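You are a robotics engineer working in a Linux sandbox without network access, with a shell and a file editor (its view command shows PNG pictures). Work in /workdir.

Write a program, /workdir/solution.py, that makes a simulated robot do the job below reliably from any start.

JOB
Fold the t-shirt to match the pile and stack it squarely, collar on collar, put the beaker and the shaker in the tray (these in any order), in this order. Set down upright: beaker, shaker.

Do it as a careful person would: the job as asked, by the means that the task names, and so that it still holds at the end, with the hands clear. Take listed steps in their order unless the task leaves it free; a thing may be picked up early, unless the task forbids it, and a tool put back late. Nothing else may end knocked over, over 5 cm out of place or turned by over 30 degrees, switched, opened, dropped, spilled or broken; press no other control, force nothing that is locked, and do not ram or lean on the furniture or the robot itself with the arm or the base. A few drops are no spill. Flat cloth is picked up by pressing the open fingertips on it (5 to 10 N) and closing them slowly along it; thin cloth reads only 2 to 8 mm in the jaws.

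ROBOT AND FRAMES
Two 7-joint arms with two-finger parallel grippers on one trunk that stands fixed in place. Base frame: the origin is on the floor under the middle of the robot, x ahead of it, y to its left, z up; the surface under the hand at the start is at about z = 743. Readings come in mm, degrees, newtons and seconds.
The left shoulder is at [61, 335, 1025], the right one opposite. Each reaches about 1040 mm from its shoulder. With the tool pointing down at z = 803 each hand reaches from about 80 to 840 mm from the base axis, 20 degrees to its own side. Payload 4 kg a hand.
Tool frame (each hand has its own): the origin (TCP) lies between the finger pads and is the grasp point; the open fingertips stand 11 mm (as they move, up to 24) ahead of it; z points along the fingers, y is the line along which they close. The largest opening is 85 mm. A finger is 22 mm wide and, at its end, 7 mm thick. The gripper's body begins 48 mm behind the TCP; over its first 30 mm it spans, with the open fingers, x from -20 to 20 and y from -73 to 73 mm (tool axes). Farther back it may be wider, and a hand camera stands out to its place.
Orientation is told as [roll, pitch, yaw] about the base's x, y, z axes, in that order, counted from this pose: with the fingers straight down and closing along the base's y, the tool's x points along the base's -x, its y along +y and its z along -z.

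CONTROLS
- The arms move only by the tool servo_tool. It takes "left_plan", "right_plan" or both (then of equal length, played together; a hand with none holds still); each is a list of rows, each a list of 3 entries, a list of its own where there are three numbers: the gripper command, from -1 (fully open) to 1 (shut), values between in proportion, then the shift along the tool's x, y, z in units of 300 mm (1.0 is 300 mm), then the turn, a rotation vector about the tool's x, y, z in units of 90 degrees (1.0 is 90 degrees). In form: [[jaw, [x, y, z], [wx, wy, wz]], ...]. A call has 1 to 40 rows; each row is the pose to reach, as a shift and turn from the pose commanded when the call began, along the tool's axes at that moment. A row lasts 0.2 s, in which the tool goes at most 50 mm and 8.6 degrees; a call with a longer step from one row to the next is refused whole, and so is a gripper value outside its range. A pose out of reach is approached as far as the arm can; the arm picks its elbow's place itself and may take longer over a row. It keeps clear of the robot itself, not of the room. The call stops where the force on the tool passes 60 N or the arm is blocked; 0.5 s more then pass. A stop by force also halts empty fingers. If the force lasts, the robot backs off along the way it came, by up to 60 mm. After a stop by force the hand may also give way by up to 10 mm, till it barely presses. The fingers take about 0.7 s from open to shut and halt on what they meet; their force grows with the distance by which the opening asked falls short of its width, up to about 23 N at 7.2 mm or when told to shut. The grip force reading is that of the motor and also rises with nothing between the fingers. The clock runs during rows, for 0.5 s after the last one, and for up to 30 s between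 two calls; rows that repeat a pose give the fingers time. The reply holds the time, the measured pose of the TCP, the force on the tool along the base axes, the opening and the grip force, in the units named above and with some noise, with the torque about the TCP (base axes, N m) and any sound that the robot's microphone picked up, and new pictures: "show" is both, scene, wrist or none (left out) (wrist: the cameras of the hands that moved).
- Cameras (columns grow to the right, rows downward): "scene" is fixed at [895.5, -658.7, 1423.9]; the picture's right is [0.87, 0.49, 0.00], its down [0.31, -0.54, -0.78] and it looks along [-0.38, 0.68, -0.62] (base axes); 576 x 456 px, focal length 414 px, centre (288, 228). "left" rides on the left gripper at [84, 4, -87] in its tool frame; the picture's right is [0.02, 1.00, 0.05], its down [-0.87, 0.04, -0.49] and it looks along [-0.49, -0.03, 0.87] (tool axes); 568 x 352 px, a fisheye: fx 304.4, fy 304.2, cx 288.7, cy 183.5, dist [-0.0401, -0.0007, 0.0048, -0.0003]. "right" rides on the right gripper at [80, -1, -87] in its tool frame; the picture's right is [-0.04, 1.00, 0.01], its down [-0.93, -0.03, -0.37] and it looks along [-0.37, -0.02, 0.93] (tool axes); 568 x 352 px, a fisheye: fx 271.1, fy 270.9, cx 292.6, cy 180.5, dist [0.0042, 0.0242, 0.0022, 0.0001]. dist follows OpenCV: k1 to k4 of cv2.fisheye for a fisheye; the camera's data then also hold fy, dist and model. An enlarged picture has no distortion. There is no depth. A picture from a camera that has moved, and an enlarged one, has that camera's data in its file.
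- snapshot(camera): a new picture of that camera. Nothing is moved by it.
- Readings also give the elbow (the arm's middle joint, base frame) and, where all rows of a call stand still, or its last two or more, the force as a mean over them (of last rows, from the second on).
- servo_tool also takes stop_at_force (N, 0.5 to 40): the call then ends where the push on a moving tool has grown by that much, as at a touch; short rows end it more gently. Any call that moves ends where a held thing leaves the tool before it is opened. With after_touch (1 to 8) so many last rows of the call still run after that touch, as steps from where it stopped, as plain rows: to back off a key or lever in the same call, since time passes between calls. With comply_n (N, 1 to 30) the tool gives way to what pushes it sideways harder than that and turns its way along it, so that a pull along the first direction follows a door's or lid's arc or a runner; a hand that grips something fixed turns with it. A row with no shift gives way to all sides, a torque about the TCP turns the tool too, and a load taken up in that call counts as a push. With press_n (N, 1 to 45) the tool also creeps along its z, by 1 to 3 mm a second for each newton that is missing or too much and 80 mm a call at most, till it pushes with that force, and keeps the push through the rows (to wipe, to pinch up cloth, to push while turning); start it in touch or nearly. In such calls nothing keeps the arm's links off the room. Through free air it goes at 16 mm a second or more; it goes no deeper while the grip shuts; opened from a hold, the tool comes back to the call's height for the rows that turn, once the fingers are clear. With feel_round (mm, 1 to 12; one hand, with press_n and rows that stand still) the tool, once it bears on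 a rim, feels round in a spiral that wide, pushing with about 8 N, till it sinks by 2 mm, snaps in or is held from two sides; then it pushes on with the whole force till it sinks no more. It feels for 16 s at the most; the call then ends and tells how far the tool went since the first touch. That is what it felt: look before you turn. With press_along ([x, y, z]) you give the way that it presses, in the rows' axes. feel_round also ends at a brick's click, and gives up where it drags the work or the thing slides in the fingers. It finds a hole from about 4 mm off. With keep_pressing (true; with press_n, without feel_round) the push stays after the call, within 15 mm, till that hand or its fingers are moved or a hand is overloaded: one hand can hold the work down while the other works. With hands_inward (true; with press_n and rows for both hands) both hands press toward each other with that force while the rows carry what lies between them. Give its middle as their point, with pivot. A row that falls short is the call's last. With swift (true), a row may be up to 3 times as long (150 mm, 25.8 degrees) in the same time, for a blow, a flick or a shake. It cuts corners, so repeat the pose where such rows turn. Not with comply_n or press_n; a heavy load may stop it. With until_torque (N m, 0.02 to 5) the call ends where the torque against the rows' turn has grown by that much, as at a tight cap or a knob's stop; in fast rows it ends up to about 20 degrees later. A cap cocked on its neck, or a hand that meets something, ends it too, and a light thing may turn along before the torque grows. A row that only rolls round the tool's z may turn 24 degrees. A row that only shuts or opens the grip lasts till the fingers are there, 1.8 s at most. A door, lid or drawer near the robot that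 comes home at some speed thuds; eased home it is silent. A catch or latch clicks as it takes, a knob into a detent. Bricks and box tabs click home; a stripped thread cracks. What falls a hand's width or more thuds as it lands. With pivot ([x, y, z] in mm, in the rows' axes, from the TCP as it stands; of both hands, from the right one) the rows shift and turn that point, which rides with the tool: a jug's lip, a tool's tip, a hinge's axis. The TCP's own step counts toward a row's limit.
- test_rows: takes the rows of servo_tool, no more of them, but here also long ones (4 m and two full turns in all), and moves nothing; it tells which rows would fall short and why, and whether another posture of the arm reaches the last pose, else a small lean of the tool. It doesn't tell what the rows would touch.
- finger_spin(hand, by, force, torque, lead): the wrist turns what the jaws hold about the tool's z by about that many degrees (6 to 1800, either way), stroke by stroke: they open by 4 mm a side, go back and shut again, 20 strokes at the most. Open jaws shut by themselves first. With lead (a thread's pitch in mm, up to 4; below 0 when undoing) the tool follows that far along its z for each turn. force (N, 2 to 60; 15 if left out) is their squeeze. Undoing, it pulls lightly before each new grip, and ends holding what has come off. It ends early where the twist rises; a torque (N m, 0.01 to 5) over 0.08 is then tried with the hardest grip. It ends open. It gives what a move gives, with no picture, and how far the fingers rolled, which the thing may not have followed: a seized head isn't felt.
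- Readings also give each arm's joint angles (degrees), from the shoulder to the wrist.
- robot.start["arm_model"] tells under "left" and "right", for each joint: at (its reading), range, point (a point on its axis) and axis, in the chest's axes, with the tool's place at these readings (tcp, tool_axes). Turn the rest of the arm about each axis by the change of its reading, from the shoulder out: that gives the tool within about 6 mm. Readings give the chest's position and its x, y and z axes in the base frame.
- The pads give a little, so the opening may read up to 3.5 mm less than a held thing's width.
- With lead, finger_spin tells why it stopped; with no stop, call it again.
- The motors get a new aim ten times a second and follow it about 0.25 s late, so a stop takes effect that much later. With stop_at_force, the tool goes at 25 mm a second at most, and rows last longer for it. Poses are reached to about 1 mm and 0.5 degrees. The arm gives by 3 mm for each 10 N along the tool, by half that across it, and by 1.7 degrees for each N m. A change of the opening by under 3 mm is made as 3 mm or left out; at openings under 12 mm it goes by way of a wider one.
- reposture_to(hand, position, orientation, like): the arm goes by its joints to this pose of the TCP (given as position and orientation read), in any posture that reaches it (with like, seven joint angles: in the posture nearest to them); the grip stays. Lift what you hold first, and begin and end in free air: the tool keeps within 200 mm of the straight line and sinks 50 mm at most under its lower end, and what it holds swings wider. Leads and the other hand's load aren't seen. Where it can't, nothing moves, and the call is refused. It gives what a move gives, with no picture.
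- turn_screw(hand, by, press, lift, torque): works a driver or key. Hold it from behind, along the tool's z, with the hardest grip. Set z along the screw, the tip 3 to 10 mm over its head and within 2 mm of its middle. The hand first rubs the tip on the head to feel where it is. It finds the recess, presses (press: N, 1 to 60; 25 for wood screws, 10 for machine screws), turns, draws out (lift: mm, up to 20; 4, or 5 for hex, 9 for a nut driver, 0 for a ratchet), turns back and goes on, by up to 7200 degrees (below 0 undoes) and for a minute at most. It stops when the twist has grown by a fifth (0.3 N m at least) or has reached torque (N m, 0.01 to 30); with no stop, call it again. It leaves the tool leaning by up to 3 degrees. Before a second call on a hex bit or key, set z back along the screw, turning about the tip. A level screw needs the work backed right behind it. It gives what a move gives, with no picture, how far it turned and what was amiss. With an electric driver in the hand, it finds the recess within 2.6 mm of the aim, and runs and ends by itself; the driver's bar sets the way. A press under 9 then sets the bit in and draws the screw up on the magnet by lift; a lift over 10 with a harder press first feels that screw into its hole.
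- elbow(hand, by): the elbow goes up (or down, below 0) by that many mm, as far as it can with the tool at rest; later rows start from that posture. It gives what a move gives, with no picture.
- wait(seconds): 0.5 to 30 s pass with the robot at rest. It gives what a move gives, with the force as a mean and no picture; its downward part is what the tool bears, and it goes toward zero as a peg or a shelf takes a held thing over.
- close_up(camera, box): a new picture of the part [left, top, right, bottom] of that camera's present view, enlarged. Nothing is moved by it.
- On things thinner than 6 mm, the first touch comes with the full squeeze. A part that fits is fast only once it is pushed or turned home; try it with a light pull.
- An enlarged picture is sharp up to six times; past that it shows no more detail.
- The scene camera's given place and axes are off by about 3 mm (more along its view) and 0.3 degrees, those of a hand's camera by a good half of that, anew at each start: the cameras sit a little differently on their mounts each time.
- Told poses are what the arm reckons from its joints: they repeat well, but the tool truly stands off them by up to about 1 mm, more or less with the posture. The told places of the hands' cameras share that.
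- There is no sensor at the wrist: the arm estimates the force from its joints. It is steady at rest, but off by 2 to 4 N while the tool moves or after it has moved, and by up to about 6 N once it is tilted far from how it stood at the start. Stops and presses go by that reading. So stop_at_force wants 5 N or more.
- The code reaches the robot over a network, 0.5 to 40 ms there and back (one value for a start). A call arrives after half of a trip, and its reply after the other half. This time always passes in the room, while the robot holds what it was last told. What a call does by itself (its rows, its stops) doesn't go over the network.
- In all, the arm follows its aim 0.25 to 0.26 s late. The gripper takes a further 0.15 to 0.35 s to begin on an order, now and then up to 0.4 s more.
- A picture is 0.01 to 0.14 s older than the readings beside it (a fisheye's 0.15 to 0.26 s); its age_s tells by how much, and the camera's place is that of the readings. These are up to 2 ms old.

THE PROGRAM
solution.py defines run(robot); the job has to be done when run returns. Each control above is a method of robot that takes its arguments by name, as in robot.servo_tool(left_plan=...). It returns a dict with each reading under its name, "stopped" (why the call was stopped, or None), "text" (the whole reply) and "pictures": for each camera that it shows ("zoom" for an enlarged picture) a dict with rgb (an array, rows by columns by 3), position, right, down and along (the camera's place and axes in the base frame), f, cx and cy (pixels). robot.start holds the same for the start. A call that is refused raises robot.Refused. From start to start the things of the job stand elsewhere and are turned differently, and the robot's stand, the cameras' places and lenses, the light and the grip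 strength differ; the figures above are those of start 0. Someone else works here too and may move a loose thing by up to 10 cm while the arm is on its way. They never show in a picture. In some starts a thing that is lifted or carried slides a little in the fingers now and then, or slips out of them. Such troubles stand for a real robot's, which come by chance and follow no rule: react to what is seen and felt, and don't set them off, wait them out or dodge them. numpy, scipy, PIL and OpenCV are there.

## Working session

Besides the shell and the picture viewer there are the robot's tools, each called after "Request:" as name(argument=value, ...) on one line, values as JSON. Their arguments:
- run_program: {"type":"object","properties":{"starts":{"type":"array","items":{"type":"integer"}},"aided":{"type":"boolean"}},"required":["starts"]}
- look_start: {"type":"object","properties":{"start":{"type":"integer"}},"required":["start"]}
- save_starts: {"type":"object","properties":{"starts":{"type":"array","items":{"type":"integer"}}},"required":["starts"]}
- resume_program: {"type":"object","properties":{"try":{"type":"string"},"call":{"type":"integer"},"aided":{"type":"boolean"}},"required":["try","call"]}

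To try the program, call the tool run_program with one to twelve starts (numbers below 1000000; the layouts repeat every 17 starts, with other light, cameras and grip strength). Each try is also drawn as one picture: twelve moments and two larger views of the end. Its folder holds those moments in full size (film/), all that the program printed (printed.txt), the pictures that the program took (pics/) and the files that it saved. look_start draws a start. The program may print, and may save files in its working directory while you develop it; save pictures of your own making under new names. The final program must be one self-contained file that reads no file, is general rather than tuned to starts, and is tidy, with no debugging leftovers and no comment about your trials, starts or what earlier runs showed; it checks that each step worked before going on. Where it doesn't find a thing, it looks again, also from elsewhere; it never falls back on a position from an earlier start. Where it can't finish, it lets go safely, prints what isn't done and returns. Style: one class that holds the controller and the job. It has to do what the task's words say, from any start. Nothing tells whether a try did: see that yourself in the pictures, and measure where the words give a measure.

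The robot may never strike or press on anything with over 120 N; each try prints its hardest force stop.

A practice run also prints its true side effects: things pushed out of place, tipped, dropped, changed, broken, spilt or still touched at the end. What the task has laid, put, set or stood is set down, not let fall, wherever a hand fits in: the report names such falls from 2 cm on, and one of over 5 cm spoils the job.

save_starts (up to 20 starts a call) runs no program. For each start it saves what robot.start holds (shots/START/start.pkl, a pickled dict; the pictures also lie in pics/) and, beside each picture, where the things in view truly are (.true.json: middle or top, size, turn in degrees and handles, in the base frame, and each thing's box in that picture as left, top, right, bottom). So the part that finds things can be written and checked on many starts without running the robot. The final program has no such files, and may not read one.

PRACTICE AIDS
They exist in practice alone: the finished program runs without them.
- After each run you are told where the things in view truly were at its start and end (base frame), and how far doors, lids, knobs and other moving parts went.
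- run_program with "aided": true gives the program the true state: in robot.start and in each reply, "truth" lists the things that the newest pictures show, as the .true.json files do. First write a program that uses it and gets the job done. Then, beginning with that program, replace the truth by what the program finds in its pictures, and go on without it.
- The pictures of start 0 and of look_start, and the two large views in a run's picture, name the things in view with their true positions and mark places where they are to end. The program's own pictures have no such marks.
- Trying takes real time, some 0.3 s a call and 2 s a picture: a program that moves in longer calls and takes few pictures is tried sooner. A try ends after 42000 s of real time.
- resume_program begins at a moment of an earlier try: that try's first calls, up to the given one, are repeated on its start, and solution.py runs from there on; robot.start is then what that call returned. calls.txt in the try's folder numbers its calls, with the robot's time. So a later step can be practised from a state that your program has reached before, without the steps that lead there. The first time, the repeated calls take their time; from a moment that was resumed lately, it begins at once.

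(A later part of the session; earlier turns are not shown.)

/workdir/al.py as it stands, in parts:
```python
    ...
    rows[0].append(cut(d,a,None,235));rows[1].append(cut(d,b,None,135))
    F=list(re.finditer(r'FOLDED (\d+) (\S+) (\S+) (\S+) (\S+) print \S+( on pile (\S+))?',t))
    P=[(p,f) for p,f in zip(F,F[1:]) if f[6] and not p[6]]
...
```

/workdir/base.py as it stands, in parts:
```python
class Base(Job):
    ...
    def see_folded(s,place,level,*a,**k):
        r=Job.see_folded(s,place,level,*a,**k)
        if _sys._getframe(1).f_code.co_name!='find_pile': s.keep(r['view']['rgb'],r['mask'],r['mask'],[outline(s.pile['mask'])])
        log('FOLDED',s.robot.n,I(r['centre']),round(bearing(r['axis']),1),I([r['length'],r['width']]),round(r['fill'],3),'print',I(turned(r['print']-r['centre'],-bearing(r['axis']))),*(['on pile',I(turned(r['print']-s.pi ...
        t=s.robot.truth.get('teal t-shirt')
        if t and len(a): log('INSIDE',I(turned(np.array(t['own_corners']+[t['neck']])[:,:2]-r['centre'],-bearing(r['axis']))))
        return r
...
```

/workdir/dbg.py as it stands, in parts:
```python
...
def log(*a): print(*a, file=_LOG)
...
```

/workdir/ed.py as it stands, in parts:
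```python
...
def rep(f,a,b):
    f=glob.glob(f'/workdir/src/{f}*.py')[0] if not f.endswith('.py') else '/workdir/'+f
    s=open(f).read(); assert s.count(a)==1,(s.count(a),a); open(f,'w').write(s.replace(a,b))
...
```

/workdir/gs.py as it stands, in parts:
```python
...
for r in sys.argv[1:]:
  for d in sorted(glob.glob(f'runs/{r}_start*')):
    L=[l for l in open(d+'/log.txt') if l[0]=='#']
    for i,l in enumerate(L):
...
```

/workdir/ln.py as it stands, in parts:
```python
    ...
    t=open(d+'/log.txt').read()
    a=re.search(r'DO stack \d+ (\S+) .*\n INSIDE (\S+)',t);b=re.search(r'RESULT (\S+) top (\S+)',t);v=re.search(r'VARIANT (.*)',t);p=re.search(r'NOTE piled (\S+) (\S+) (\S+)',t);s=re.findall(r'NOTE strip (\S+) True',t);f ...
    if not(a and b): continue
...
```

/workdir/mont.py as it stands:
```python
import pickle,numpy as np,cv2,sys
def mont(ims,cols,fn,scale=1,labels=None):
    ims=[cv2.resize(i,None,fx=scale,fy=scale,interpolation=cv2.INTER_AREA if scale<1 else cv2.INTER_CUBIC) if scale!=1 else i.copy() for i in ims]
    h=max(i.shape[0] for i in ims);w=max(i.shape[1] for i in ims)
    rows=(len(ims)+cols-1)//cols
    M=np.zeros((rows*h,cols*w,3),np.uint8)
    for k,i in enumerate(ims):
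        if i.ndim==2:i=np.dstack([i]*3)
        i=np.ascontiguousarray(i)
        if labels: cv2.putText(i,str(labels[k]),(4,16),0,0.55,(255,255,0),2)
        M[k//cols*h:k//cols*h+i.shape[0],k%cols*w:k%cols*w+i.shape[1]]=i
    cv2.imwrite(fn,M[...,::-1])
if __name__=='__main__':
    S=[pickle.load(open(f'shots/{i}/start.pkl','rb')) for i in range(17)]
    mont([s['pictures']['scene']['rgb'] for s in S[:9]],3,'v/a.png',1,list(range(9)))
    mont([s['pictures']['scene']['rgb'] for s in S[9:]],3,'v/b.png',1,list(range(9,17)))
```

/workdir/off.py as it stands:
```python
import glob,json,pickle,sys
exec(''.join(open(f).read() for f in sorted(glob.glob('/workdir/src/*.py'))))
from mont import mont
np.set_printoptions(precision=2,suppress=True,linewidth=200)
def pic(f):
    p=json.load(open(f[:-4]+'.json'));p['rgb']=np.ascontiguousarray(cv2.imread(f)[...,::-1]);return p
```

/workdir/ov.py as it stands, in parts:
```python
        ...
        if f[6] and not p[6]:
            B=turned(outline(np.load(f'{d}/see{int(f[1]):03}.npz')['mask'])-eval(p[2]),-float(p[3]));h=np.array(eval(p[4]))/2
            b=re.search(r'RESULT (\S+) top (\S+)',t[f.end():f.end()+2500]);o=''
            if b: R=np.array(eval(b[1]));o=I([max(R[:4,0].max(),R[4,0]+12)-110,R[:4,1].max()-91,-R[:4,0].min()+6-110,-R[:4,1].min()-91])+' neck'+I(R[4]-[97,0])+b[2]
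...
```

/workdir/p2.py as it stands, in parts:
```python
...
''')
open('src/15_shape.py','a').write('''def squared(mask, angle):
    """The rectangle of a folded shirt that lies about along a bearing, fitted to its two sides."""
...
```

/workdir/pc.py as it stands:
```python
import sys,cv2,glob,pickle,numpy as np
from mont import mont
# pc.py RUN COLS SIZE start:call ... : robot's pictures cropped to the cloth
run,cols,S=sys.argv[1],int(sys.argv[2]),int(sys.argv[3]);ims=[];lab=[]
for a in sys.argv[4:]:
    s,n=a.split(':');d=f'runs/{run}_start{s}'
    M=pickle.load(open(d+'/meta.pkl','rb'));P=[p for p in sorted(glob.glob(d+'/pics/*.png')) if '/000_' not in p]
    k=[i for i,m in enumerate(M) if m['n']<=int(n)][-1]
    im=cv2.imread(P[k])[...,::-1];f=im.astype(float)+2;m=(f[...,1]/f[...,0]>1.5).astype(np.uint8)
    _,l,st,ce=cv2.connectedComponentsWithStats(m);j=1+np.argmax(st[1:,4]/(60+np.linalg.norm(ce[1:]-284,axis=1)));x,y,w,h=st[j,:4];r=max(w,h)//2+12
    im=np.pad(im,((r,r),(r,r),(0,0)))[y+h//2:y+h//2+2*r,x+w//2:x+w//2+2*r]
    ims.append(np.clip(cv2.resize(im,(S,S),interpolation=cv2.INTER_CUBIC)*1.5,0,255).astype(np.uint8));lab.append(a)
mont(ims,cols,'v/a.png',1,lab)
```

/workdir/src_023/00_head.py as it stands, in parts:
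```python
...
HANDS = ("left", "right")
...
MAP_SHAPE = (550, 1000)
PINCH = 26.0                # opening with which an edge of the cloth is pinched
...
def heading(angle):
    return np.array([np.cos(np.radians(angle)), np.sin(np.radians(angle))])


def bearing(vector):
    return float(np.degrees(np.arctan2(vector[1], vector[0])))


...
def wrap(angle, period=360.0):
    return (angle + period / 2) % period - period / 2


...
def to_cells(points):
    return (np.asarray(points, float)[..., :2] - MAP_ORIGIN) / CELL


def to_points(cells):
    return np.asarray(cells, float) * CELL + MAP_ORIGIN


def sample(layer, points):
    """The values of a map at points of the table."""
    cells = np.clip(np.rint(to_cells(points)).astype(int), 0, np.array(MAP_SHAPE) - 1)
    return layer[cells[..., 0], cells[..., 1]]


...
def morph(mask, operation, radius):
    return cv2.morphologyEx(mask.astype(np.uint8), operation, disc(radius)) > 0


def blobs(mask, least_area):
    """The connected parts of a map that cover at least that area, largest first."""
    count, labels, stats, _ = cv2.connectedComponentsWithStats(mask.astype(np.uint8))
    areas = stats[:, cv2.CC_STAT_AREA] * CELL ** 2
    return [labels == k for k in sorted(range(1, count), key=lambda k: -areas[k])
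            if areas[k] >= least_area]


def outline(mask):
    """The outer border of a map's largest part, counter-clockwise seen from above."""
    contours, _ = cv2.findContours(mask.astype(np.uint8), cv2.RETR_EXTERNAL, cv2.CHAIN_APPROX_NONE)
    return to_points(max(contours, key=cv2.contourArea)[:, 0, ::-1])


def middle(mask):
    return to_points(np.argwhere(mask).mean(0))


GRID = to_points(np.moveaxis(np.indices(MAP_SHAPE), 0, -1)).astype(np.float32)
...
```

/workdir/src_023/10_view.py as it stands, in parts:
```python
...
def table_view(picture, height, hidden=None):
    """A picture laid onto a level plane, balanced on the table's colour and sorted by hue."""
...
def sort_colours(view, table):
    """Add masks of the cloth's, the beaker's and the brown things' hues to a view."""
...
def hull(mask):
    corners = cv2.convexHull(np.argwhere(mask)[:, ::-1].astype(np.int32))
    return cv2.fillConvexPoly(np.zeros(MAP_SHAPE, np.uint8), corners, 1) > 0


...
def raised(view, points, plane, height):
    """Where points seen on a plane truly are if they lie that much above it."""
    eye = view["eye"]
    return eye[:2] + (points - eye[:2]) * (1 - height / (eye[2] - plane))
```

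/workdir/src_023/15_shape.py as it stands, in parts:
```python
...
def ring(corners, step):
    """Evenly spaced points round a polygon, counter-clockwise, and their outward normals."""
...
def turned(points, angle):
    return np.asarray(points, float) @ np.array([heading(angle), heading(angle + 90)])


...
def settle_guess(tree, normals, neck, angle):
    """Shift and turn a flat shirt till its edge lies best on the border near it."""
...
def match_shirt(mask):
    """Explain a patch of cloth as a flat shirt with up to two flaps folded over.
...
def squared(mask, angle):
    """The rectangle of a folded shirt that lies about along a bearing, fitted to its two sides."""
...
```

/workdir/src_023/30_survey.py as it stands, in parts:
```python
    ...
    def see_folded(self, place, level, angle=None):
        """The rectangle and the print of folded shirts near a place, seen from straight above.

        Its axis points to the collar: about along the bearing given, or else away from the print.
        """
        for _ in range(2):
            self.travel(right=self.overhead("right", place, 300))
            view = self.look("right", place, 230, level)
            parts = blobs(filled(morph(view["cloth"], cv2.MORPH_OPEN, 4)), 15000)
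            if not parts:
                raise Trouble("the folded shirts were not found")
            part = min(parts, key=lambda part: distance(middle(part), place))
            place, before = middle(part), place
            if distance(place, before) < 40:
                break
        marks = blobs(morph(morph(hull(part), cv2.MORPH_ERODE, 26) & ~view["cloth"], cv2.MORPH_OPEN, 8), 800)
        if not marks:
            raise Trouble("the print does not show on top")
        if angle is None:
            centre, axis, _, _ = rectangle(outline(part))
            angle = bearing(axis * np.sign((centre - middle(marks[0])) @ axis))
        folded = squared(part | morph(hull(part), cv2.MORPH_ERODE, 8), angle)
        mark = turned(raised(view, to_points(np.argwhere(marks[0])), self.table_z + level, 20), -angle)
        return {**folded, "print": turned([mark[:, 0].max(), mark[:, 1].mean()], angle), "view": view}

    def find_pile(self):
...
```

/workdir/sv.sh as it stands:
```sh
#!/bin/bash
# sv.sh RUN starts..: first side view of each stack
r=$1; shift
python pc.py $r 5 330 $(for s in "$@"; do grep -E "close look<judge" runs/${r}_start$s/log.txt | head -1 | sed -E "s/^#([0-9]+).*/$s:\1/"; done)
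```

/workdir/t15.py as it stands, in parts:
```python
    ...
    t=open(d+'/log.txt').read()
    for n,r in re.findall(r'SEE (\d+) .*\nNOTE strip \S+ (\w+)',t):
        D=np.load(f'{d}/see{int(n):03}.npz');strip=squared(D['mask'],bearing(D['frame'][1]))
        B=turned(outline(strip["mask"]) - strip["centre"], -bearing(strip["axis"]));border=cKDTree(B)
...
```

View /workdir/v/a.png

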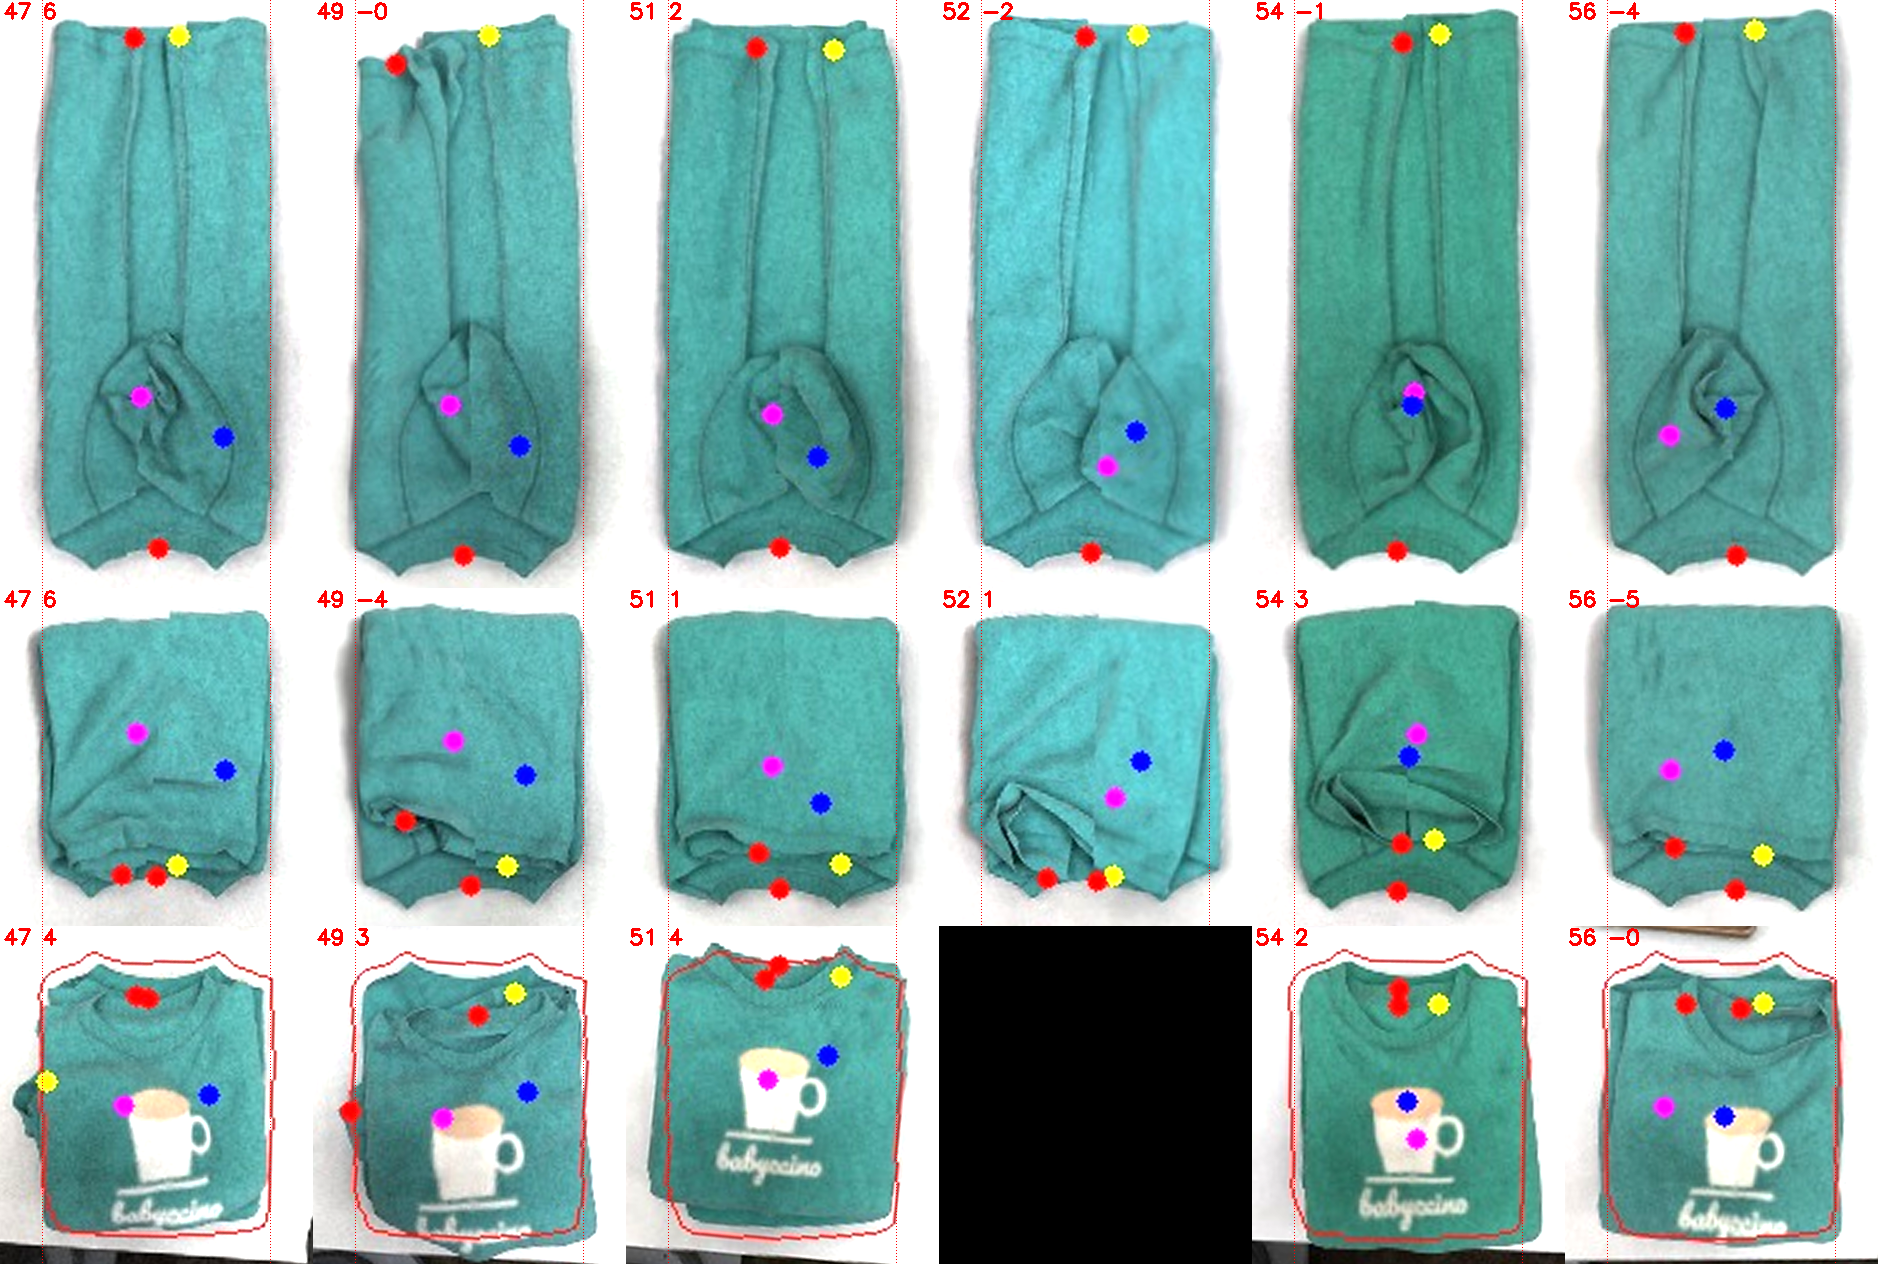

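```bash
cd /workdir && cat > fs.py <<'E'
# fs.py RUN.. : all looks at the stack, in the pile's frame
from off import *
import re
T=[]
for r in sys.argv[1:]:
  for d in sorted(glob.glob(f'runs/{r}_start*')):
    t=open(d+'/log.txt').read();F=list(re.finditer(r'FOLDED (\d+) (\S+) (\S+) (\S+) (\S+) print \S+( on pile (\S+))?',t))
    for p,f in zip(F,F[1:]):
        if f[6] and not p[6]:
            im=np.ascontiguousarray(cv2.imread(f'{d}/map{int(f[1]):03}.jpg')[::-1,::-1])
            g=np.dstack(np.mgrid[135:-135:-0.9,125:-125:-0.9]);q=to_cells(eval(p[2])+turned(g,float(p[3]))).astype(np.float32)
            o=np.clip(cv2.remap(im,q[...,1],q[...,0],cv2.INTER_CUBIC)*1.3,0,255).astype(np.uint8)
            cv2.putText(o,d.split('start')[1]+re.search(r'NOTE piled.* (\w)\w+\n',t[f.end():])[1],(3,18),0,0.7,(0,0,255),2);T.append(o)
T+=[T[0]*0]*(-len(T)%7)
cv2.imwrite('v/a.png',np.vstack([np.hstack(T[i:i+7]) for i in range(0,len(T),7)]))
E
python fs.py 024
```

```text
(no output)
```

View /workdir/v/a.png

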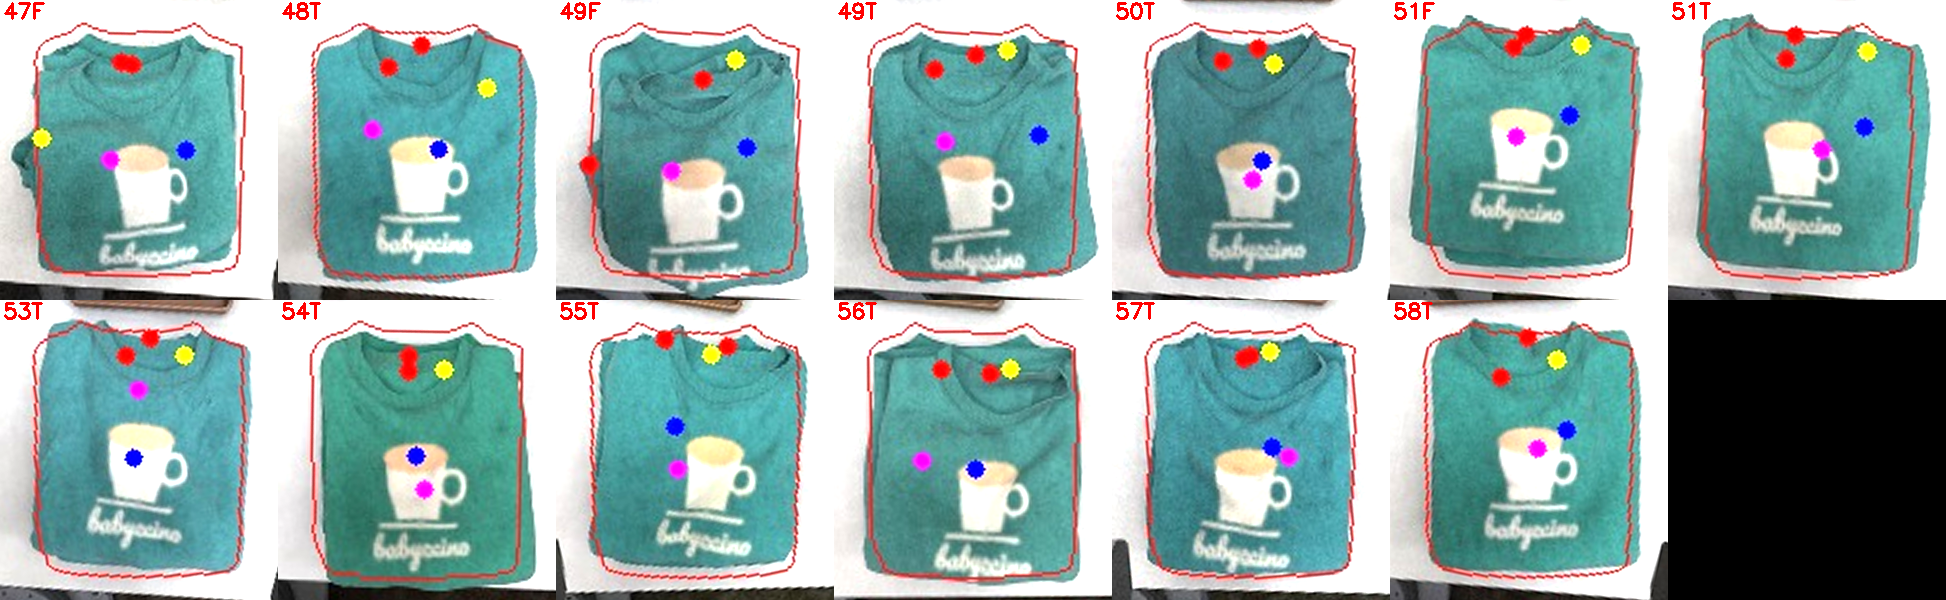

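```bash
cd /workdir && cat > ss.py <<'E'
# ss.py RUNS: strips: collar offset, widths at 4 levels, first side folded
from off import *
import re
I=lambda v:str(np.rint(v).astype(int).tolist()).replace(' ','')
for r in sys.argv[1:]:
  A=[]
  for d in sorted(glob.glob(f'runs/{r}_start*')):
    t=open(d+'/log.txt').read()
    for m in re.finditer(r'DO fold_sides (\d+)(.*?)(DO fold_across|TROUBLE the shirt.s sides)',t,re.S):
        N=re.findall(r'SEE (\d+)',m[2])
        if len(N)<2: continue
        Z0,Z1,Z=(np.load(f'{d}/see{int(n):03}.npz') for n in (m[1],N[0],N[-1]))
        q=squared(Z['mask'],bearing(Z['frame'][1]));a=bearing(q['axis']);B=turned(outline(Z['mask'])-q['centre'],-a);B[:,0]-=B[:,0].min()
        k=np.linalg.norm(Z1['truth'][:2]-Z0['truth'][:2],axis=1).argmax();first='L' if turned(Z0['truth'][k,:2]-q['centre'],-a)[1]>0 else 'R'
        neck=turned(Z['truth'][4,:2]-q['centre'],-a)[1];hem=turned(Z['truth'][:2,:2]-q['centre'],-a)[:,1]
        E=np.array([[f(B[np.abs(B[:,0]-x)<6,1]) for f in (np.max,np.min)] for x in (60,130,220,400)])
        A.append([neck,E[0,0]-neck,neck-E[0,1],*(E[:,0]-E[:,1]),-hem.mean(),first=='L'])
        print(d.split('start')[1],first,'n',I(A[-1][:3]),'w',I(A[-1][3:7]),'h',round(-hem.mean()),end=' | ')
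  A=np.array(A);print('\n',r,I(A.mean(0)),I(A.std(0)),'L',I(A[A[:,-1]>0].mean(0)),'R',I(A[A[:,-1]==0].mean(0)))
E
python ss.py 022 023 024
```

```text
23 R n [-1,91,90] w [181,186,186,179] h 8 | 24 L n [2,89,88] w [177,179,183,181] h -2 | 26 L n [8,86,101] w [186,187,186,179] h -1 | 27 L n [1,92,95] w [186,188,193,179] h -4 | 28 R n [36,68,131] w [198,205,193,189] h -10 | 29 R n [9,84,100] w [184,178,185,188] h -13 | 30 L n [-9,99,89] w [188,184,186,186] h 6 | 31 L n [-8,104,87] w [191,189,193,184] h -5 | 32 R n [4,91,93] w [184,184,186,174] h 0 | 33 L n [3,90,98] w [188,185,187,186] h 5 | 34 R n [11,83,101] w [184,184,188,188] h -24 | 
 022 [5,89,97,186,186,188,183,-4,1] [12,9,12,5,7,3,5,9,0] L [-1,93,93,186,185,188,182,0,1] R [12,83,103,186,188,188,184,-8,0]
35 L n [-18,109,74] w [183,175,171,176] h 7 | 35 R n [4,88,95] w [182,182,184,189] h -12 | 36 R n [5,88,94] w [181,189,194,181] h 10 | 36 R n [-5,99,86] w [185,187,188,169] h -1 | 37 L n [7,85,98] w [182,184,182,182] h 5 | 38 L n [2,93,98] w [191,190,188,187] h 10 | 39 L n [-7,104,94] w [198,197,189,159] h 2 | 40 L n [0,89,88] w [177,180,183,184] h 5 | 41 L n [1,93,94] w [187,190,188,189] h -4 | 42 L n [18,81,114] w [195,200,196,184] h 2 | 43 L n [15,81,109] w [190,190,191,188] h -5 | 43 L n [5,86,98] w [184,187,190,190] h 6 | 44 L n [2,91,94] w [186,187,189,189] h -8 | 45 L n [-11,106,83] w [188,198,190,180] h -6 | 45 R n [-2,93,83] w [175,177,185,185] h -24 | 46 L n [6,92,103] w [195,193,191,193] h 9 | 
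 023 [1,92,94,186,188,187,183,0,1] [9,8,10,6,7,5,8,9,0] L [2,92,96,188,189,187,183,2,1] R [0,92,89,181,184,188,181,-7,0]
47 L n [-1,92,90] w [182,179,184,169] h 0 | 47 L n [-11,99,77] w [176,176,176,168] h 0 | 48 L n [1,95,99] w [193,191,188,178] h 8 | 49 L n [5,86,91] w [176,174,170,164] h -23 | 49 L n [-2,91,83] w [174,174,174,168] h 0 | 50 R n [12,77,99] w [176,178,178,175] h -3 | 51 L n [2,92,97] w [189,190,189,177] h 9 | 51 L n [8,84,101] w [185,187,186,173] h 11 | 52 R n [22,69,111] w [180,179,174,158] h -4 | 52 L n [5,88,99] w [187,189,184,170] h 12 | 53 L n [-6,100,87] w [187,185,184,178] h 16 | 54 R n [9,78,97] w [174,180,176,170] h 10 | 55 R n [-12,109,76] w [185,178,176,163] h 2 | 56 L n [-12,85,63] w [148,152,158,162] h -1 | 56 R n [-11,101,78] w [179,181,185,179] h -2 | 57 R n [-10,96,82] w [178,177,174,170] h -1 | 58 L n [1,94,96] w [190,184,182,173] h 0 | 
 024 [0,90,90,180,180,179,170,2,1] [9,10,12,10,9,8,6,9,0] L [-1,91,89,181,180,180,171,3,1] R [2,88,91,179,179,177,169,0,0]
```

```bash
cd /workdir && cat > s2.py <<'E'
from off import *
import re
from multiprocessing import Pool
I=lambda v:str(np.rint(v).astype(int).tolist()).replace(' ','')
def one(d):
    t=open(d+'/log.txt').read();A=[]
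    v=re.search(r'VARIANT (\S+)',t);ins=float(v[1]) if '/024' in d else 0
    half=eval(re.search(r'FOLDED \d+ \S+ \S+ (\S+)',t)[1])[1]/2-ins
    for m in re.finditer(r'DO fold_sides (\d+)(.*?)(DO fold_across|TROUBLE the shirt.s sides)',t,re.S):
        N=re.findall(r'SEE (\d+)',m[2])
        if len(N)<2: continue
        Z=[np.load(f'{d}/see{int(n):03}.npz') for n in (m[1],N[0],N[1])]
        b=match_shirt(Z[0]['mask']);neck,a=b['neck'],b['angle']
        k=np.linalg.norm(Z[1]['truth'][:2]-Z[0]['truth'][:2],axis=1).argmax();s=np.sign(turned(Z[0]['truth'][k,:2]-neck,-a)[1]);row=[s]
        for i,z in enumerate(Z):
            if i==1:
                B,n=ring(outline(z['mask']),6);neck,a=settle_guess(cKDTree(B),n,neck+0.4*PINCH*s*heading(a+90),a)
            B=turned(outline(z['mask'])-neck,-a)*[1,s];tn=(turned(z['truth'][4,:2]-neck,-a)*[1,s])[1]
            P=B[(B[:,0]>77)&(B[:,0]<147)]
            row+=[tn,P[:,1].max()-(tn+half)*(i>0),-P[:,1].min()+(tn-half)*(i>1)]
        A.append((d.split('start')[1],row))
    return A
R=sum(Pool(8).map(one,[d for r in sys.argv[1:] for d in sorted(glob.glob(f'runs/{r}_start*'))]),[])
print('side | flat: neckerr tip1 tip2 | one: neckerr crease1 tip2 | two: neckshift crease1 crease2')
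for n,r in R: print(n,'LR'[int(r[0]<0)],I(r[1:4]),I(r[4:7]),I(r[7:]),end=' | ')
A=np.array([r for n,r in R]);print('\n',I(np.median(A,0)),I(A.std(0)))
E
python s2.py 022 023 024
```

```text
side | flat: neckerr tip1 tip2 | one: neckerr crease1 tip2 | two: neckshift crease1 crease2
23 R [-2,242,228] [-9,2,234] [-13,2,-3] | 24 L [1,221,245] [1,-4,245] [-7,-5,-2] | 26 L [4,225,240] [0,-7,243] [-4,-9,7] | 27 L [3,242,228] [-1,1,232] [-4,0,1] | 28 R [-1,220,236] [-3,20,238] [-6,40,-22] | 29 R [3,214,217] [-4,2,218] [-13,5,-10] | 30 L [-6,233,223] [4,1,217] [-3,4,-4] | 31 L [-1,240,208] [-3,1,211] [-6,7,-4] | 32 R [-1,228,206] [0,2,207] [-5,1,-3] | 33 L [4,247,201] [-6,0,210] [-7,-3,4] | 34 R [-4,242,235] [-6,6,242] [-9,7,-10] | 35 L [-2,222,202] [5,8,199] [0,11,-13] | 35 R [2,211,224] [0,-3,226] [-7,-2,-4] | 36 R [-2,238,236] [-11,8,243] [-12,8,-8] | 36 R [-1,216,213] [-2,-4,217] [-4,-5,6] | 37 L [2,205,237] [0,-8,237] [-4,-9,6] | 38 L [-1,246,239] [-1,-1,238] [-9,0,5] | 39 L [-3,223,226] [-3,2,227] [-11,15,-2] | 40 L [4,251,242] [-6,0,248] [-18,-1,-5] | 41 L [1,218,244] [2,0,247] [-2,-1,4] | 42 L [8,231,218] [0,-7,217] [-1,-9,22] | 43 L [10,210,244] [0,-10,251] [-3,-11,12] | 43 L [0,249,242] [-12,-2,250] [-17,-4,3] | 44 L [5,244,238] [-6,2,247] [-9,1,0] | 45 L [0,243,221] [-13,-3,231] [-18,12,-1] | 45 R [7,247,206] [-6,-5,247] [-10,-4,-2] | 46 L [5,247,231] [4,-4,230] [-1,-2,8] | 47 L [1,247,213] [-8,5,224] [-9,5,-1] | 47 L [-6,239,223] [-6,10,225] [-8,10,-9] | 48 L [6,233,246] [1,2,248] [-1,1,8] | 49 L [0,247,228] [-13,-3,239] [-16,-2,0] | 49 L [6,249,219] [-21,6,243] [-23,4,-8] | 50 R [-2,237,214] [-1,1,218] [7,5,-7] | 51 L [-7,237,239] [-6,0,238] [-8,-1,6] | 51 L [6,248,225] [-4,-6,231] [-7,-7,10] | 52 R [-6,222,224] [-7,8,223] [4,16,-12] | 52 L [2,239,195] [-4,1,200] [-9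,0,12] | 53 L [5,232,206] [5,5,206] [-3,6,-1] | 54 R [0,230,200] [3,2,201] [6,6,-7] | 55 R [4,231,212] [5,-10,209] [1,-13,15] | 56 L [5,254,232] [-1,-4,237] [-30,1,-29] | 56 R [0,245,228] [-4,-4,229] [-7,-1,7] | 57 R [7,210,220] [0,-3,225] [-8,-4,-1] | 58 L [0,236,219] [-1,2,218] [-4,3,5] | 
 [1,1,237,225,-3,0,230,-7,1,-1] [1,4,13,14,5,6,15,7,9,9]
```

```bash
cd /workdir && cat > fl.py <<'E'
# fl.py RUNS: flip: neck/fold/turn before pinch (packet frame), laid and final (pile frame)
from off import *
import re
I=lambda v:str(np.rint(v).astype(int).tolist()).replace(' ','')
A=[]
for r in sys.argv[1:]:
  for d in sorted(glob.glob(f'runs/{r}_start*')):
    t=open(d+'/log.txt').read();F=list(re.finditer(r'FOLDED (\d+) (\S+) (\S+) (\S+) (\S+) print \S+( on pile (\S+))?',t))
    P=[(p,f) for p,f in zip(F,F[1:]) if f[6] and not p[6]]
    for (p,f),g in zip(P,sorted(glob.glob(d+'/laid*.pkl'))):
        b,a,l=(pickle.load(open(g.replace('laid',k),'rb')) for k in('before','after','laid'));c,an=np.array(eval(p[2])),float(p[3]);q=b['folded']
        def st(C,n,c,an,s=1):
            C=turned(np.array(C)[:,:2]-c,-an)*[1,s];n=turned(np.array(n)[:2]-c,-an)*[1,s];return np.r_[n,C[np.argsort(C[:,0])[:2]].mean(0)]
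        m=re.findall(r'neck(\S+) C(\S+)',t[:f.start()])[-1]
        S=[st(x['truth']['corners'],x['truth']['neck'],q['centre'],bearing(q['axis']),-1) for x in(b,a)]+[st(l['truth']['corners'],l['truth']['neck'],c,an),st(eval(m[1]),eval(m[0]),c,an)]
        print(d.split('start')[1],round(q['length']),*map(I,S),'hands',*[I([wrap(x['at'][h][3]-bearing(q['axis']) if x is b else x['at'][h][3]-an-180),x['at'][h][4]]) for x in(b,l) for h in HANDS]);A.append(np.ravel(S))
print(I(np.median(A,0)),I(np.std(A,0)))
E
python fl.py 023 024
```

```text
35 244 [109,2,-106,0] [86,-4,-85,-4] [12,-4,-106,-11] [96,0,-103,-8] hands [90,15] [90,0] [92,15] [92,0]
36 244 [107,2,-107,-3] [92,5,-86,-14] [15,9,-103,-18] [81,10,-102,-21] hands [90,15] [100,0] [94,15] [74,1]
36 235 [106,-9,-99,-3] [94,-6,-82,-7] [17,-4,-104,-3] [90,-5,-97,0] hands [90,15] [100,0] [85,15] [75,0]
37 240 [106,7,-106,2] [86,2,-87,1] [19,6,-102,2] [95,6,-101,2] hands [90,23] [90,0] [85,30] [84,0]
38 239 [103,5,-110,5] [95,7,-89,-1] [19,7,-103,-1] [81,3,-103,-1] hands [90,22] [110,0] [95,30] [65,1]
39 242 [106,-3,-106,-4] [90,-8,-84,-7] [12,-6,-100,11] [80,-9,-95,11] hands [80,30] [90,0] [101,45] [91,0]
40 240 [109,3,-110,1] [92,0,-87,-3] [10,5,-114,3] [98,-1,-107,6] hands [90,15] [100,0] [90,15] [80,1]
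41 250 [108,2,-110,-5] [93,-3,-92,-10] [12,0,-110,-12] [89,-6,-110,-13] hands [90,15] [90,0] [91,15] [91,0]
42 236 [106,20,-107,1] [95,20,-87,-1] [25,22,-107,9] [89,20,-100,8] hands [90,15] [110,0] [88,15] [68,1]
43 247 [114,8,-100,3] [94,2,-79,5] [12,2,-102,9] [89,-14,-100,11] hands [80,22] [90,0] [101,38] [91,0]
44 241 [109,1,-106,6] [95,1,-84,6] [7,5,-105,4] [90,1,-104,4] hands [90,22] [90,0] [87,30] [87,0]
46 247 [110,7,-106,4] [98,1,-87,1] [18,2,-113,14] [93,-2,-99,13] hands [-110,0] [90,0] [-74,0] [86,1]
47 231 [98,-7,-104,1] [82,-6,-97,3] [37,-6,-88,1] [77,6,-89,2] hands [-90,0] [90,0] [-92,0] [88,0]
48 249 [107,3,-113,1] [93,-2,-92,-3] [19,-1,-109,-5] [95,-4,-107,-5] hands [90,15] [90,0] [89,15] [89,0]
49 238 [102,-1,-109,0] [85,-5,-98,-15] [23,-5,-102,-14] [65,-7,-100,-13] hands [80,8] [90,0] [103,7] [83,1]
49 234 [105,2,-106,-8] [91,-1,-91,-17] [27,0,-96,-21] [87,-1,-99,-24] hands [80,7] [90,0] [105,7] [86,0]
50 242 [111,8,-111,2] [94,0,-90,-1] [8,4,-106,-10] [92,-5,-105,-10] hands [80,15] [90,0] [98,15] [88,0]
51 231 [105,3,-103,5] [96,4,-86,4] [37,4,-93,9] [105,3,-87,14] hands [-90,0] [90,0] [-93,0] [87,0]
51 234 [109,15,-102,-3] [96,17,-84,0] [33,19,-98,1] [104,11,-94,2] hands [-90,0] [100,0] [-96,0] [74,0]
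53 240 [108,-5,-107,-4] [90,-4,-83,-9] [20,-6,-100,-1] [102,-9,-91,4] hands [90,15] [100,0] [93,15] [83,1]
54 242 [106,10,-107,2] [90,6,-96,-12] [12,7,-113,-11] [85,8,-114,-11] hands [90,23] [90,0] [91,30] [90,1]
55 232 [101,-17,-104,-4] [85,-18,-90,8] [31,-21,-89,8] [93,-28,-89,9] hands [90,22] [100,0] [96,30] [76,1]
56 240 [106,-11,-111,-1] [89,-10,-86,-1] [18,-14,-109,6] [70,-15,-109,6] hands [80,30] [90,0] [106,45] [86,0]
57 237 [105,-7,-106,0] [92,-2,-88,-2] [19,-1,-104,6] [86,1,-104,6] hands [90,15] [100,0] [90,15] [79,0]
58 248 [114,2,-106,0] [97,1,-83,-5] [18,3,-99,-4] [102,2,-97,-4] hands [90,15] [90,0] [86,15] [87,0]
[106,2,-106,0,92,0,-87,-2,18,2,-103,1,90,-1,-100,2] [3,8,3,3,4,8,5,6,8,9,7,9,10,9,7,10]
```

```bash
cd /workdir && cat pz.py | head -20; ./sv.sh 024 49 53 55 56 57 58 2>&1 | tail -2
```

```text
import sys,cv2,glob,pickle,numpy as np
from mont import mont
# pz.py RUN COLS SCALE start:call ... : the robot's own pictures by call number
run,cols,sc=sys.argv[1],int(sys.argv[2]),float(sys.argv[3]);ims=[];lab=[]
for a in sys.argv[4:]:
    s,n=a.split(':');d=f'runs/{run}_start{s}'
    M=pickle.load(open(d+'/meta.pkl','rb'));P=[p for p in sorted(glob.glob(d+'/pics/*.png')) if '/000_' not in p]
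    k=[i for i,m in enumerate(M) if m['n']==int(n)][0]
    ims.append(cv2.imread(P[k])[...,::-1]);lab.append(a)
mont(ims,cols,'v/a.png',sc,lab)
```

View /workdir/v/a.png

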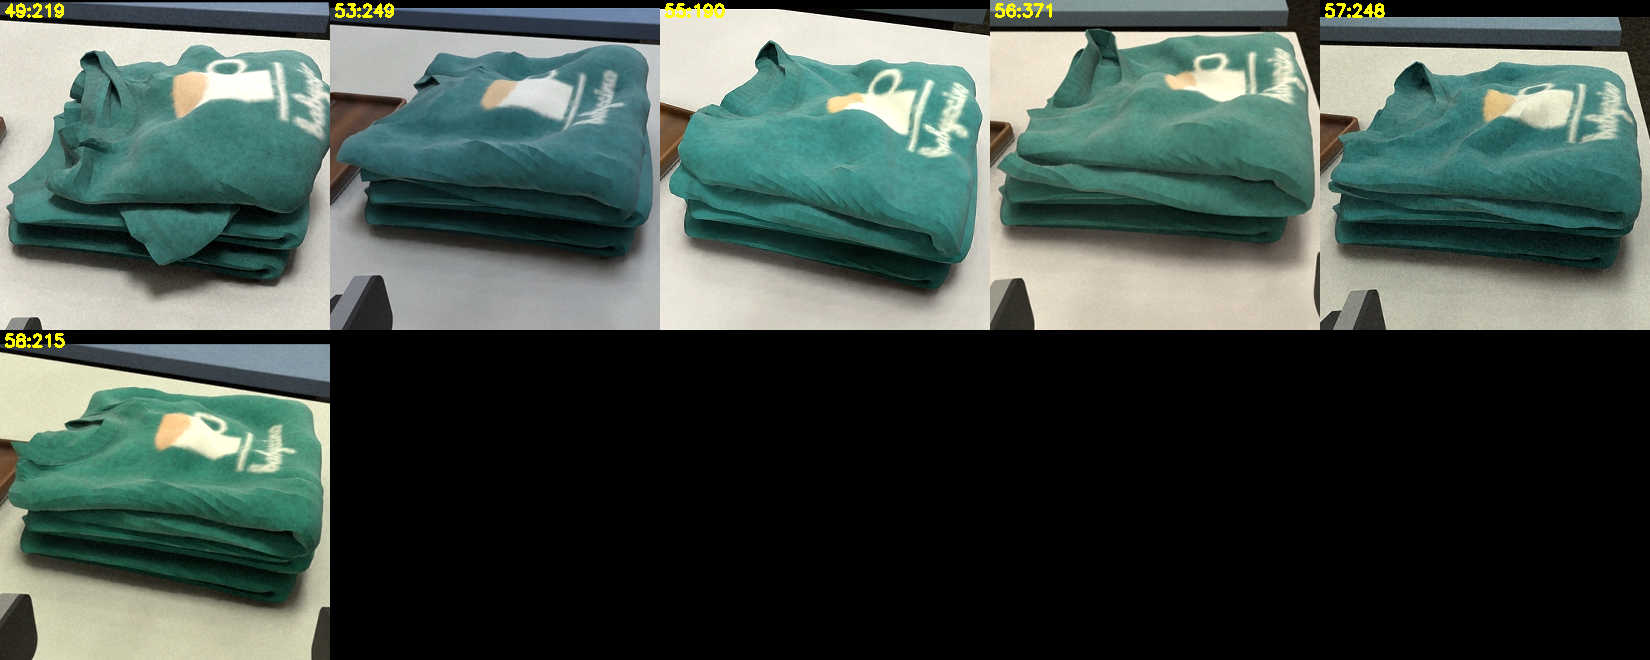

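```bash
cd /workdir && cat > p.py <<'E'
from ed import *
rep('30','''        marks = blobs(morph(morph(hull(part), cv2.MORPH_ERODE, 26) & ~view["cloth"], cv2.MORPH_OPEN, 8), 800)
''','''        printed = morph(hull(part), cv2.MORPH_ERODE, 20) & ~view["cloth"]
        marks = blobs(morph(printed, cv2.MORPH_OPEN, 8), 800)
''')
rep('30','''        mark = turned(raised(view, to_points(np.argwhere(marks[0])), self.table_z + level, 20), -angle)
        return {**folded, "print": turned([mark[:, 0].max(), mark[:, 1].mean()], angle), "view": view}
''','''        ink, mark = (raised(view, points, self.table_z + level, 20) for points in (GRID[printed], middle(marks[0])))
        return {**folded, "ink": ink - mark, "print": mark, "view": view}
''')
open('src/15_shape.py','a').write('''def print_fit(old, new):
    """The turn and the shift that bring one folded shirt's print onto another's."""
    ink = np.zeros(MAP_SHAPE, np.float32)
    ink[tuple(np.rint(to_cells(new["print"] + new["ink"])).astype(int).T)] = 1
    ink, fits = cv2.GaussianBlur(ink, (0, 0), 1.2), []
    places = new["print"] + np.mgrid[-10:11:2, -10:11:2].reshape(2, -1).T
    for turn in range(-25, 26):
        covered = sample(ink, places[:, None] + turned(old["ink"], turn)).mean(1)
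        fits.append((covered.max(), turn, covered.argmax()))
    _, turn, best = max(fits)
    return turn, places[best] - old["print"]


''')
E
python p.py; tail -22 src/15_shape.py | head -10; cat > pf.py <<'E'
from off import *
import re
from multiprocessing import Pool
I=lambda v:str(np.rint(v).astype(int).tolist()).replace(' ','')
class J(Job):
    def __init__(s): pass
    def travel(s,**k): pass
    def overhead(s,*a): pass
    def look(s,h,p,r,level): return sort_colours(table_view(s.pic,s.table_z+level),s.table)
def one(d):
    t=open(d+'/log.txt').read();F=list(re.finditer(r'FOLDED (\d+) (\S+) (\S+) (\S+) (\S+) print \S+( on pile (\S+))?',t));R=[]
    M=[m['n'] for m in pickle.load(open(d+'/meta.pkl','rb'))];P=[p for p in sorted(glob.glob(d+'/pics/*.png')) if '/000_' not in p]
    for p,f in zip(F,F[1:]):
        if f[6] and not p[6]:
            Z=np.load(f'{d}/see{int(f[1]):03}.npz');j=J();j.table_z=float(Z['z']);j.table=(GRID-Z['frame'][0])@Z['frame'][1]>0
            h=float(re.findall(r'servo feel<survey\S* \S+ \S+ \S+ h(\S+)',t)[-1]);c=np.array(eval(p[2]))
            j.pic=pic(P[M.index(int(p[1]))]);old=j.see_folded(c,0.4*h);a=bearing(old['axis'])
            j.pic=pic(P[M.index(int(f[1]))]);new=j.see_folded(c,h+15,a)
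            turn,shift=print_fit(old,new);arm=old['centre']+100*old['axis']-old['print']
            b=re.search(r'RESULT (\S+) top (\S+)',t[f.end():f.end()+3500]);T=np.array(eval(b[1]));K=T[:4][np.argsort(T[:4,0])]
            N,O=(turned(outline(x['mask']),-a) for x in(new,old))
            R.append((d.split('start')[1],[turn,*turned(shift,-a),*turned(shift+turned(arm,turn)-arm,-a),*(T[4]-[97,0]),*(K[:2].mean(0)+[106,0]),max(*N.max(0)-O.max(0),*O.min(0)-N.min(0)),new['length']-old['length'],new['width']-old['width'],100*new['fill']]))
    return R
R=sum(Pool(8).map(one,[d for r in sys.argv[1:] for d in sorted(glob.glob(f'runs/{r}_start*'))]),[])
for n,r in R: print(n,r[0],I(r[1:3]),I(r[3:5]),'true',I(r[5:7]),I(r[7:9]),'ov',I(r[9:]))
A=np.array([r for n,r in R])
for y,X in((6,[0,2]),(5,[1]),(7,[1]),(8,[0,2])):
    B=np.c_[A[:,X],np.ones(len(A))];k=np.linalg.lstsq(B,A[:,y],rcond=None)[0];print(y,k,(B@k-A[:,y]).std().round(1),A[:,y].std().round(1))
E
python pf.py 022 023 024
```

```text
    for _ in range(3):
        x, y = turned(cells, -angle).T
        inner = np.abs(x - x.mean()) < 0.36 * np.ptp(x)
        angle += np.degrees(np.polyfit(x[inner], y[inner], 1)[0])
    x, y = turned(cells, -angle).T
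    return {"centre": turned([(x.max() + x.min()) / 2, y.mean()], angle), "axis": heading(angle), "mask": mask,
            "length": np.ptp(x), "width": np.ptp(y), "fill": len(x) * CELL ** 2 / np.ptp(x) / np.ptp(y)}


def print_fit(old, new):
23 -4 [8,-8] [7,-17] true [0,-2] [9,0] ov [5,-7,2,92]
24 -1 [-1,-6] [-1,-8] true [-16,-7] [18,-8] ov [7,-15,-2,94]
26 -4 [15,3] [15,-5] true [4,-8] [14,5] ov [8,-4,8,90]
27 -5 [-8,-2] [-8,-13] true [-14,-9] [-2,6] ov [11,-5,10,91]
30 -5 [12,0] [12,-11] true [-7,-9] [16,4] ov [6,-20,5,94]
31 1 [-9,-10] [-9,-8] true [-19,-3] [-6,-6] ov [12,-1,8,90]
32 -2 [0,-2] [0,-6] true [-16,-11] [3,-2] ov [7,-13,3,93]
33 -3 [14,2] [14,-5] true [1,-8] [6,2] ov [13,-10,7,93]
34 0 [18,3] [18,3] true [5,0] [6,-8] ov [17,0,12,91]
35 3 [3,-3] [3,3] true [-3,1] [1,-6] ov [10,-7,7,92]
36 6 [8,-10] [7,3] true [-15,10] [4,-20] ov [25,-4,12,91]
36 -3 [7,-10] [7,-17] true [-5,-5] [10,0] ov [8,-14,7,93]
37 -4 [1,9] [1,0] true [-4,5] [2,2] ov [5,-7,7,91]
38 -1 [-3,-1] [-3,-3] true [-17,2] [2,-4] ov [12,-10,10,91]
39 -7 [0,-1] [-1,-16] true [-16,-10] [12,10] ov [20,-11,22,89]
40 -3 [1,2] [1,-5] true [-1,-5] [-3,3] ov [12,-4,3,93]
41 -1 [-5,-5] [-5,-7] true [-10,-5] [-6,-12] ov [15,2,9,90]
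42 1 [11,3] [11,6] true [-10,16] [5,4] ov [17,-14,23,91]
43 -6 [11,15] [10,2] true [-5,-14] [8,8] ov [15,-3,10,90]
44 -3 [-6,3] [-6,-3] true [-7,1] [2,4] ov [10,-6,7,90]
46 -6 [19,4] [19,-9] true [-4,-6] [8,10] ov [15,-8,19,93]
47 2 [-6,-6] [-6,-2] true [-21,8] [16,2] ov [18,-15,10,84]
48 2 [2,-5] [2,-1] true [-5,-5] [-3,-8] ov [12,0,8,92]
49 1 [-19,-2] [-19,0] true [-35,-4] [3,-11] ov [7,0,9,81]
49 3 [-11,0] [-11,7] true [-13,1] [4,-22] ov [16,-2,2,88]
50 0 [-1,-3] [-1,-3] true [-6,-7] [0,-12] ov [7,-6,-4,90]
51 -4 [28,5] [27,-4] true [7,2] [18,14] ov [12,-2,9,92]
51 -3 [19,8] [18,1] true [7,10] [12,2] ov [15,-5,17,91]
53 -7 [14,-3] [13,-18] true [3,-10] [12,4] ov [6,-10,0,93]
54 1 [-2,-3] [-2,-1] true [-13,7] [-9,-12] ov [12,6,-3,91]
55 -8 [6,-16] [4,-33] true [-7,-27] [14,8] ov [5,-15,-2,92]
56 -6 [-12,-13] [-13,-27] true [-27,-16] [-3,6] ov [3,-10,5,92]
57 -9 [-5,1] [-7,-18] true [-11,-3] [2,4] ov [-1,-15,-6,92]
58 -1 [12,-4] [12,-7] true [5,3] [9,-4] ov [6,-4,-1,94]
6 [1.6  0.51 1.28] 5.8 8.3
5 [  0.76 -10.83] 5.4 9.6
7 [0.38 4.08] 6.0 7.2
8 [-1.89  0.19 -4.91] 5.0 8.5
```

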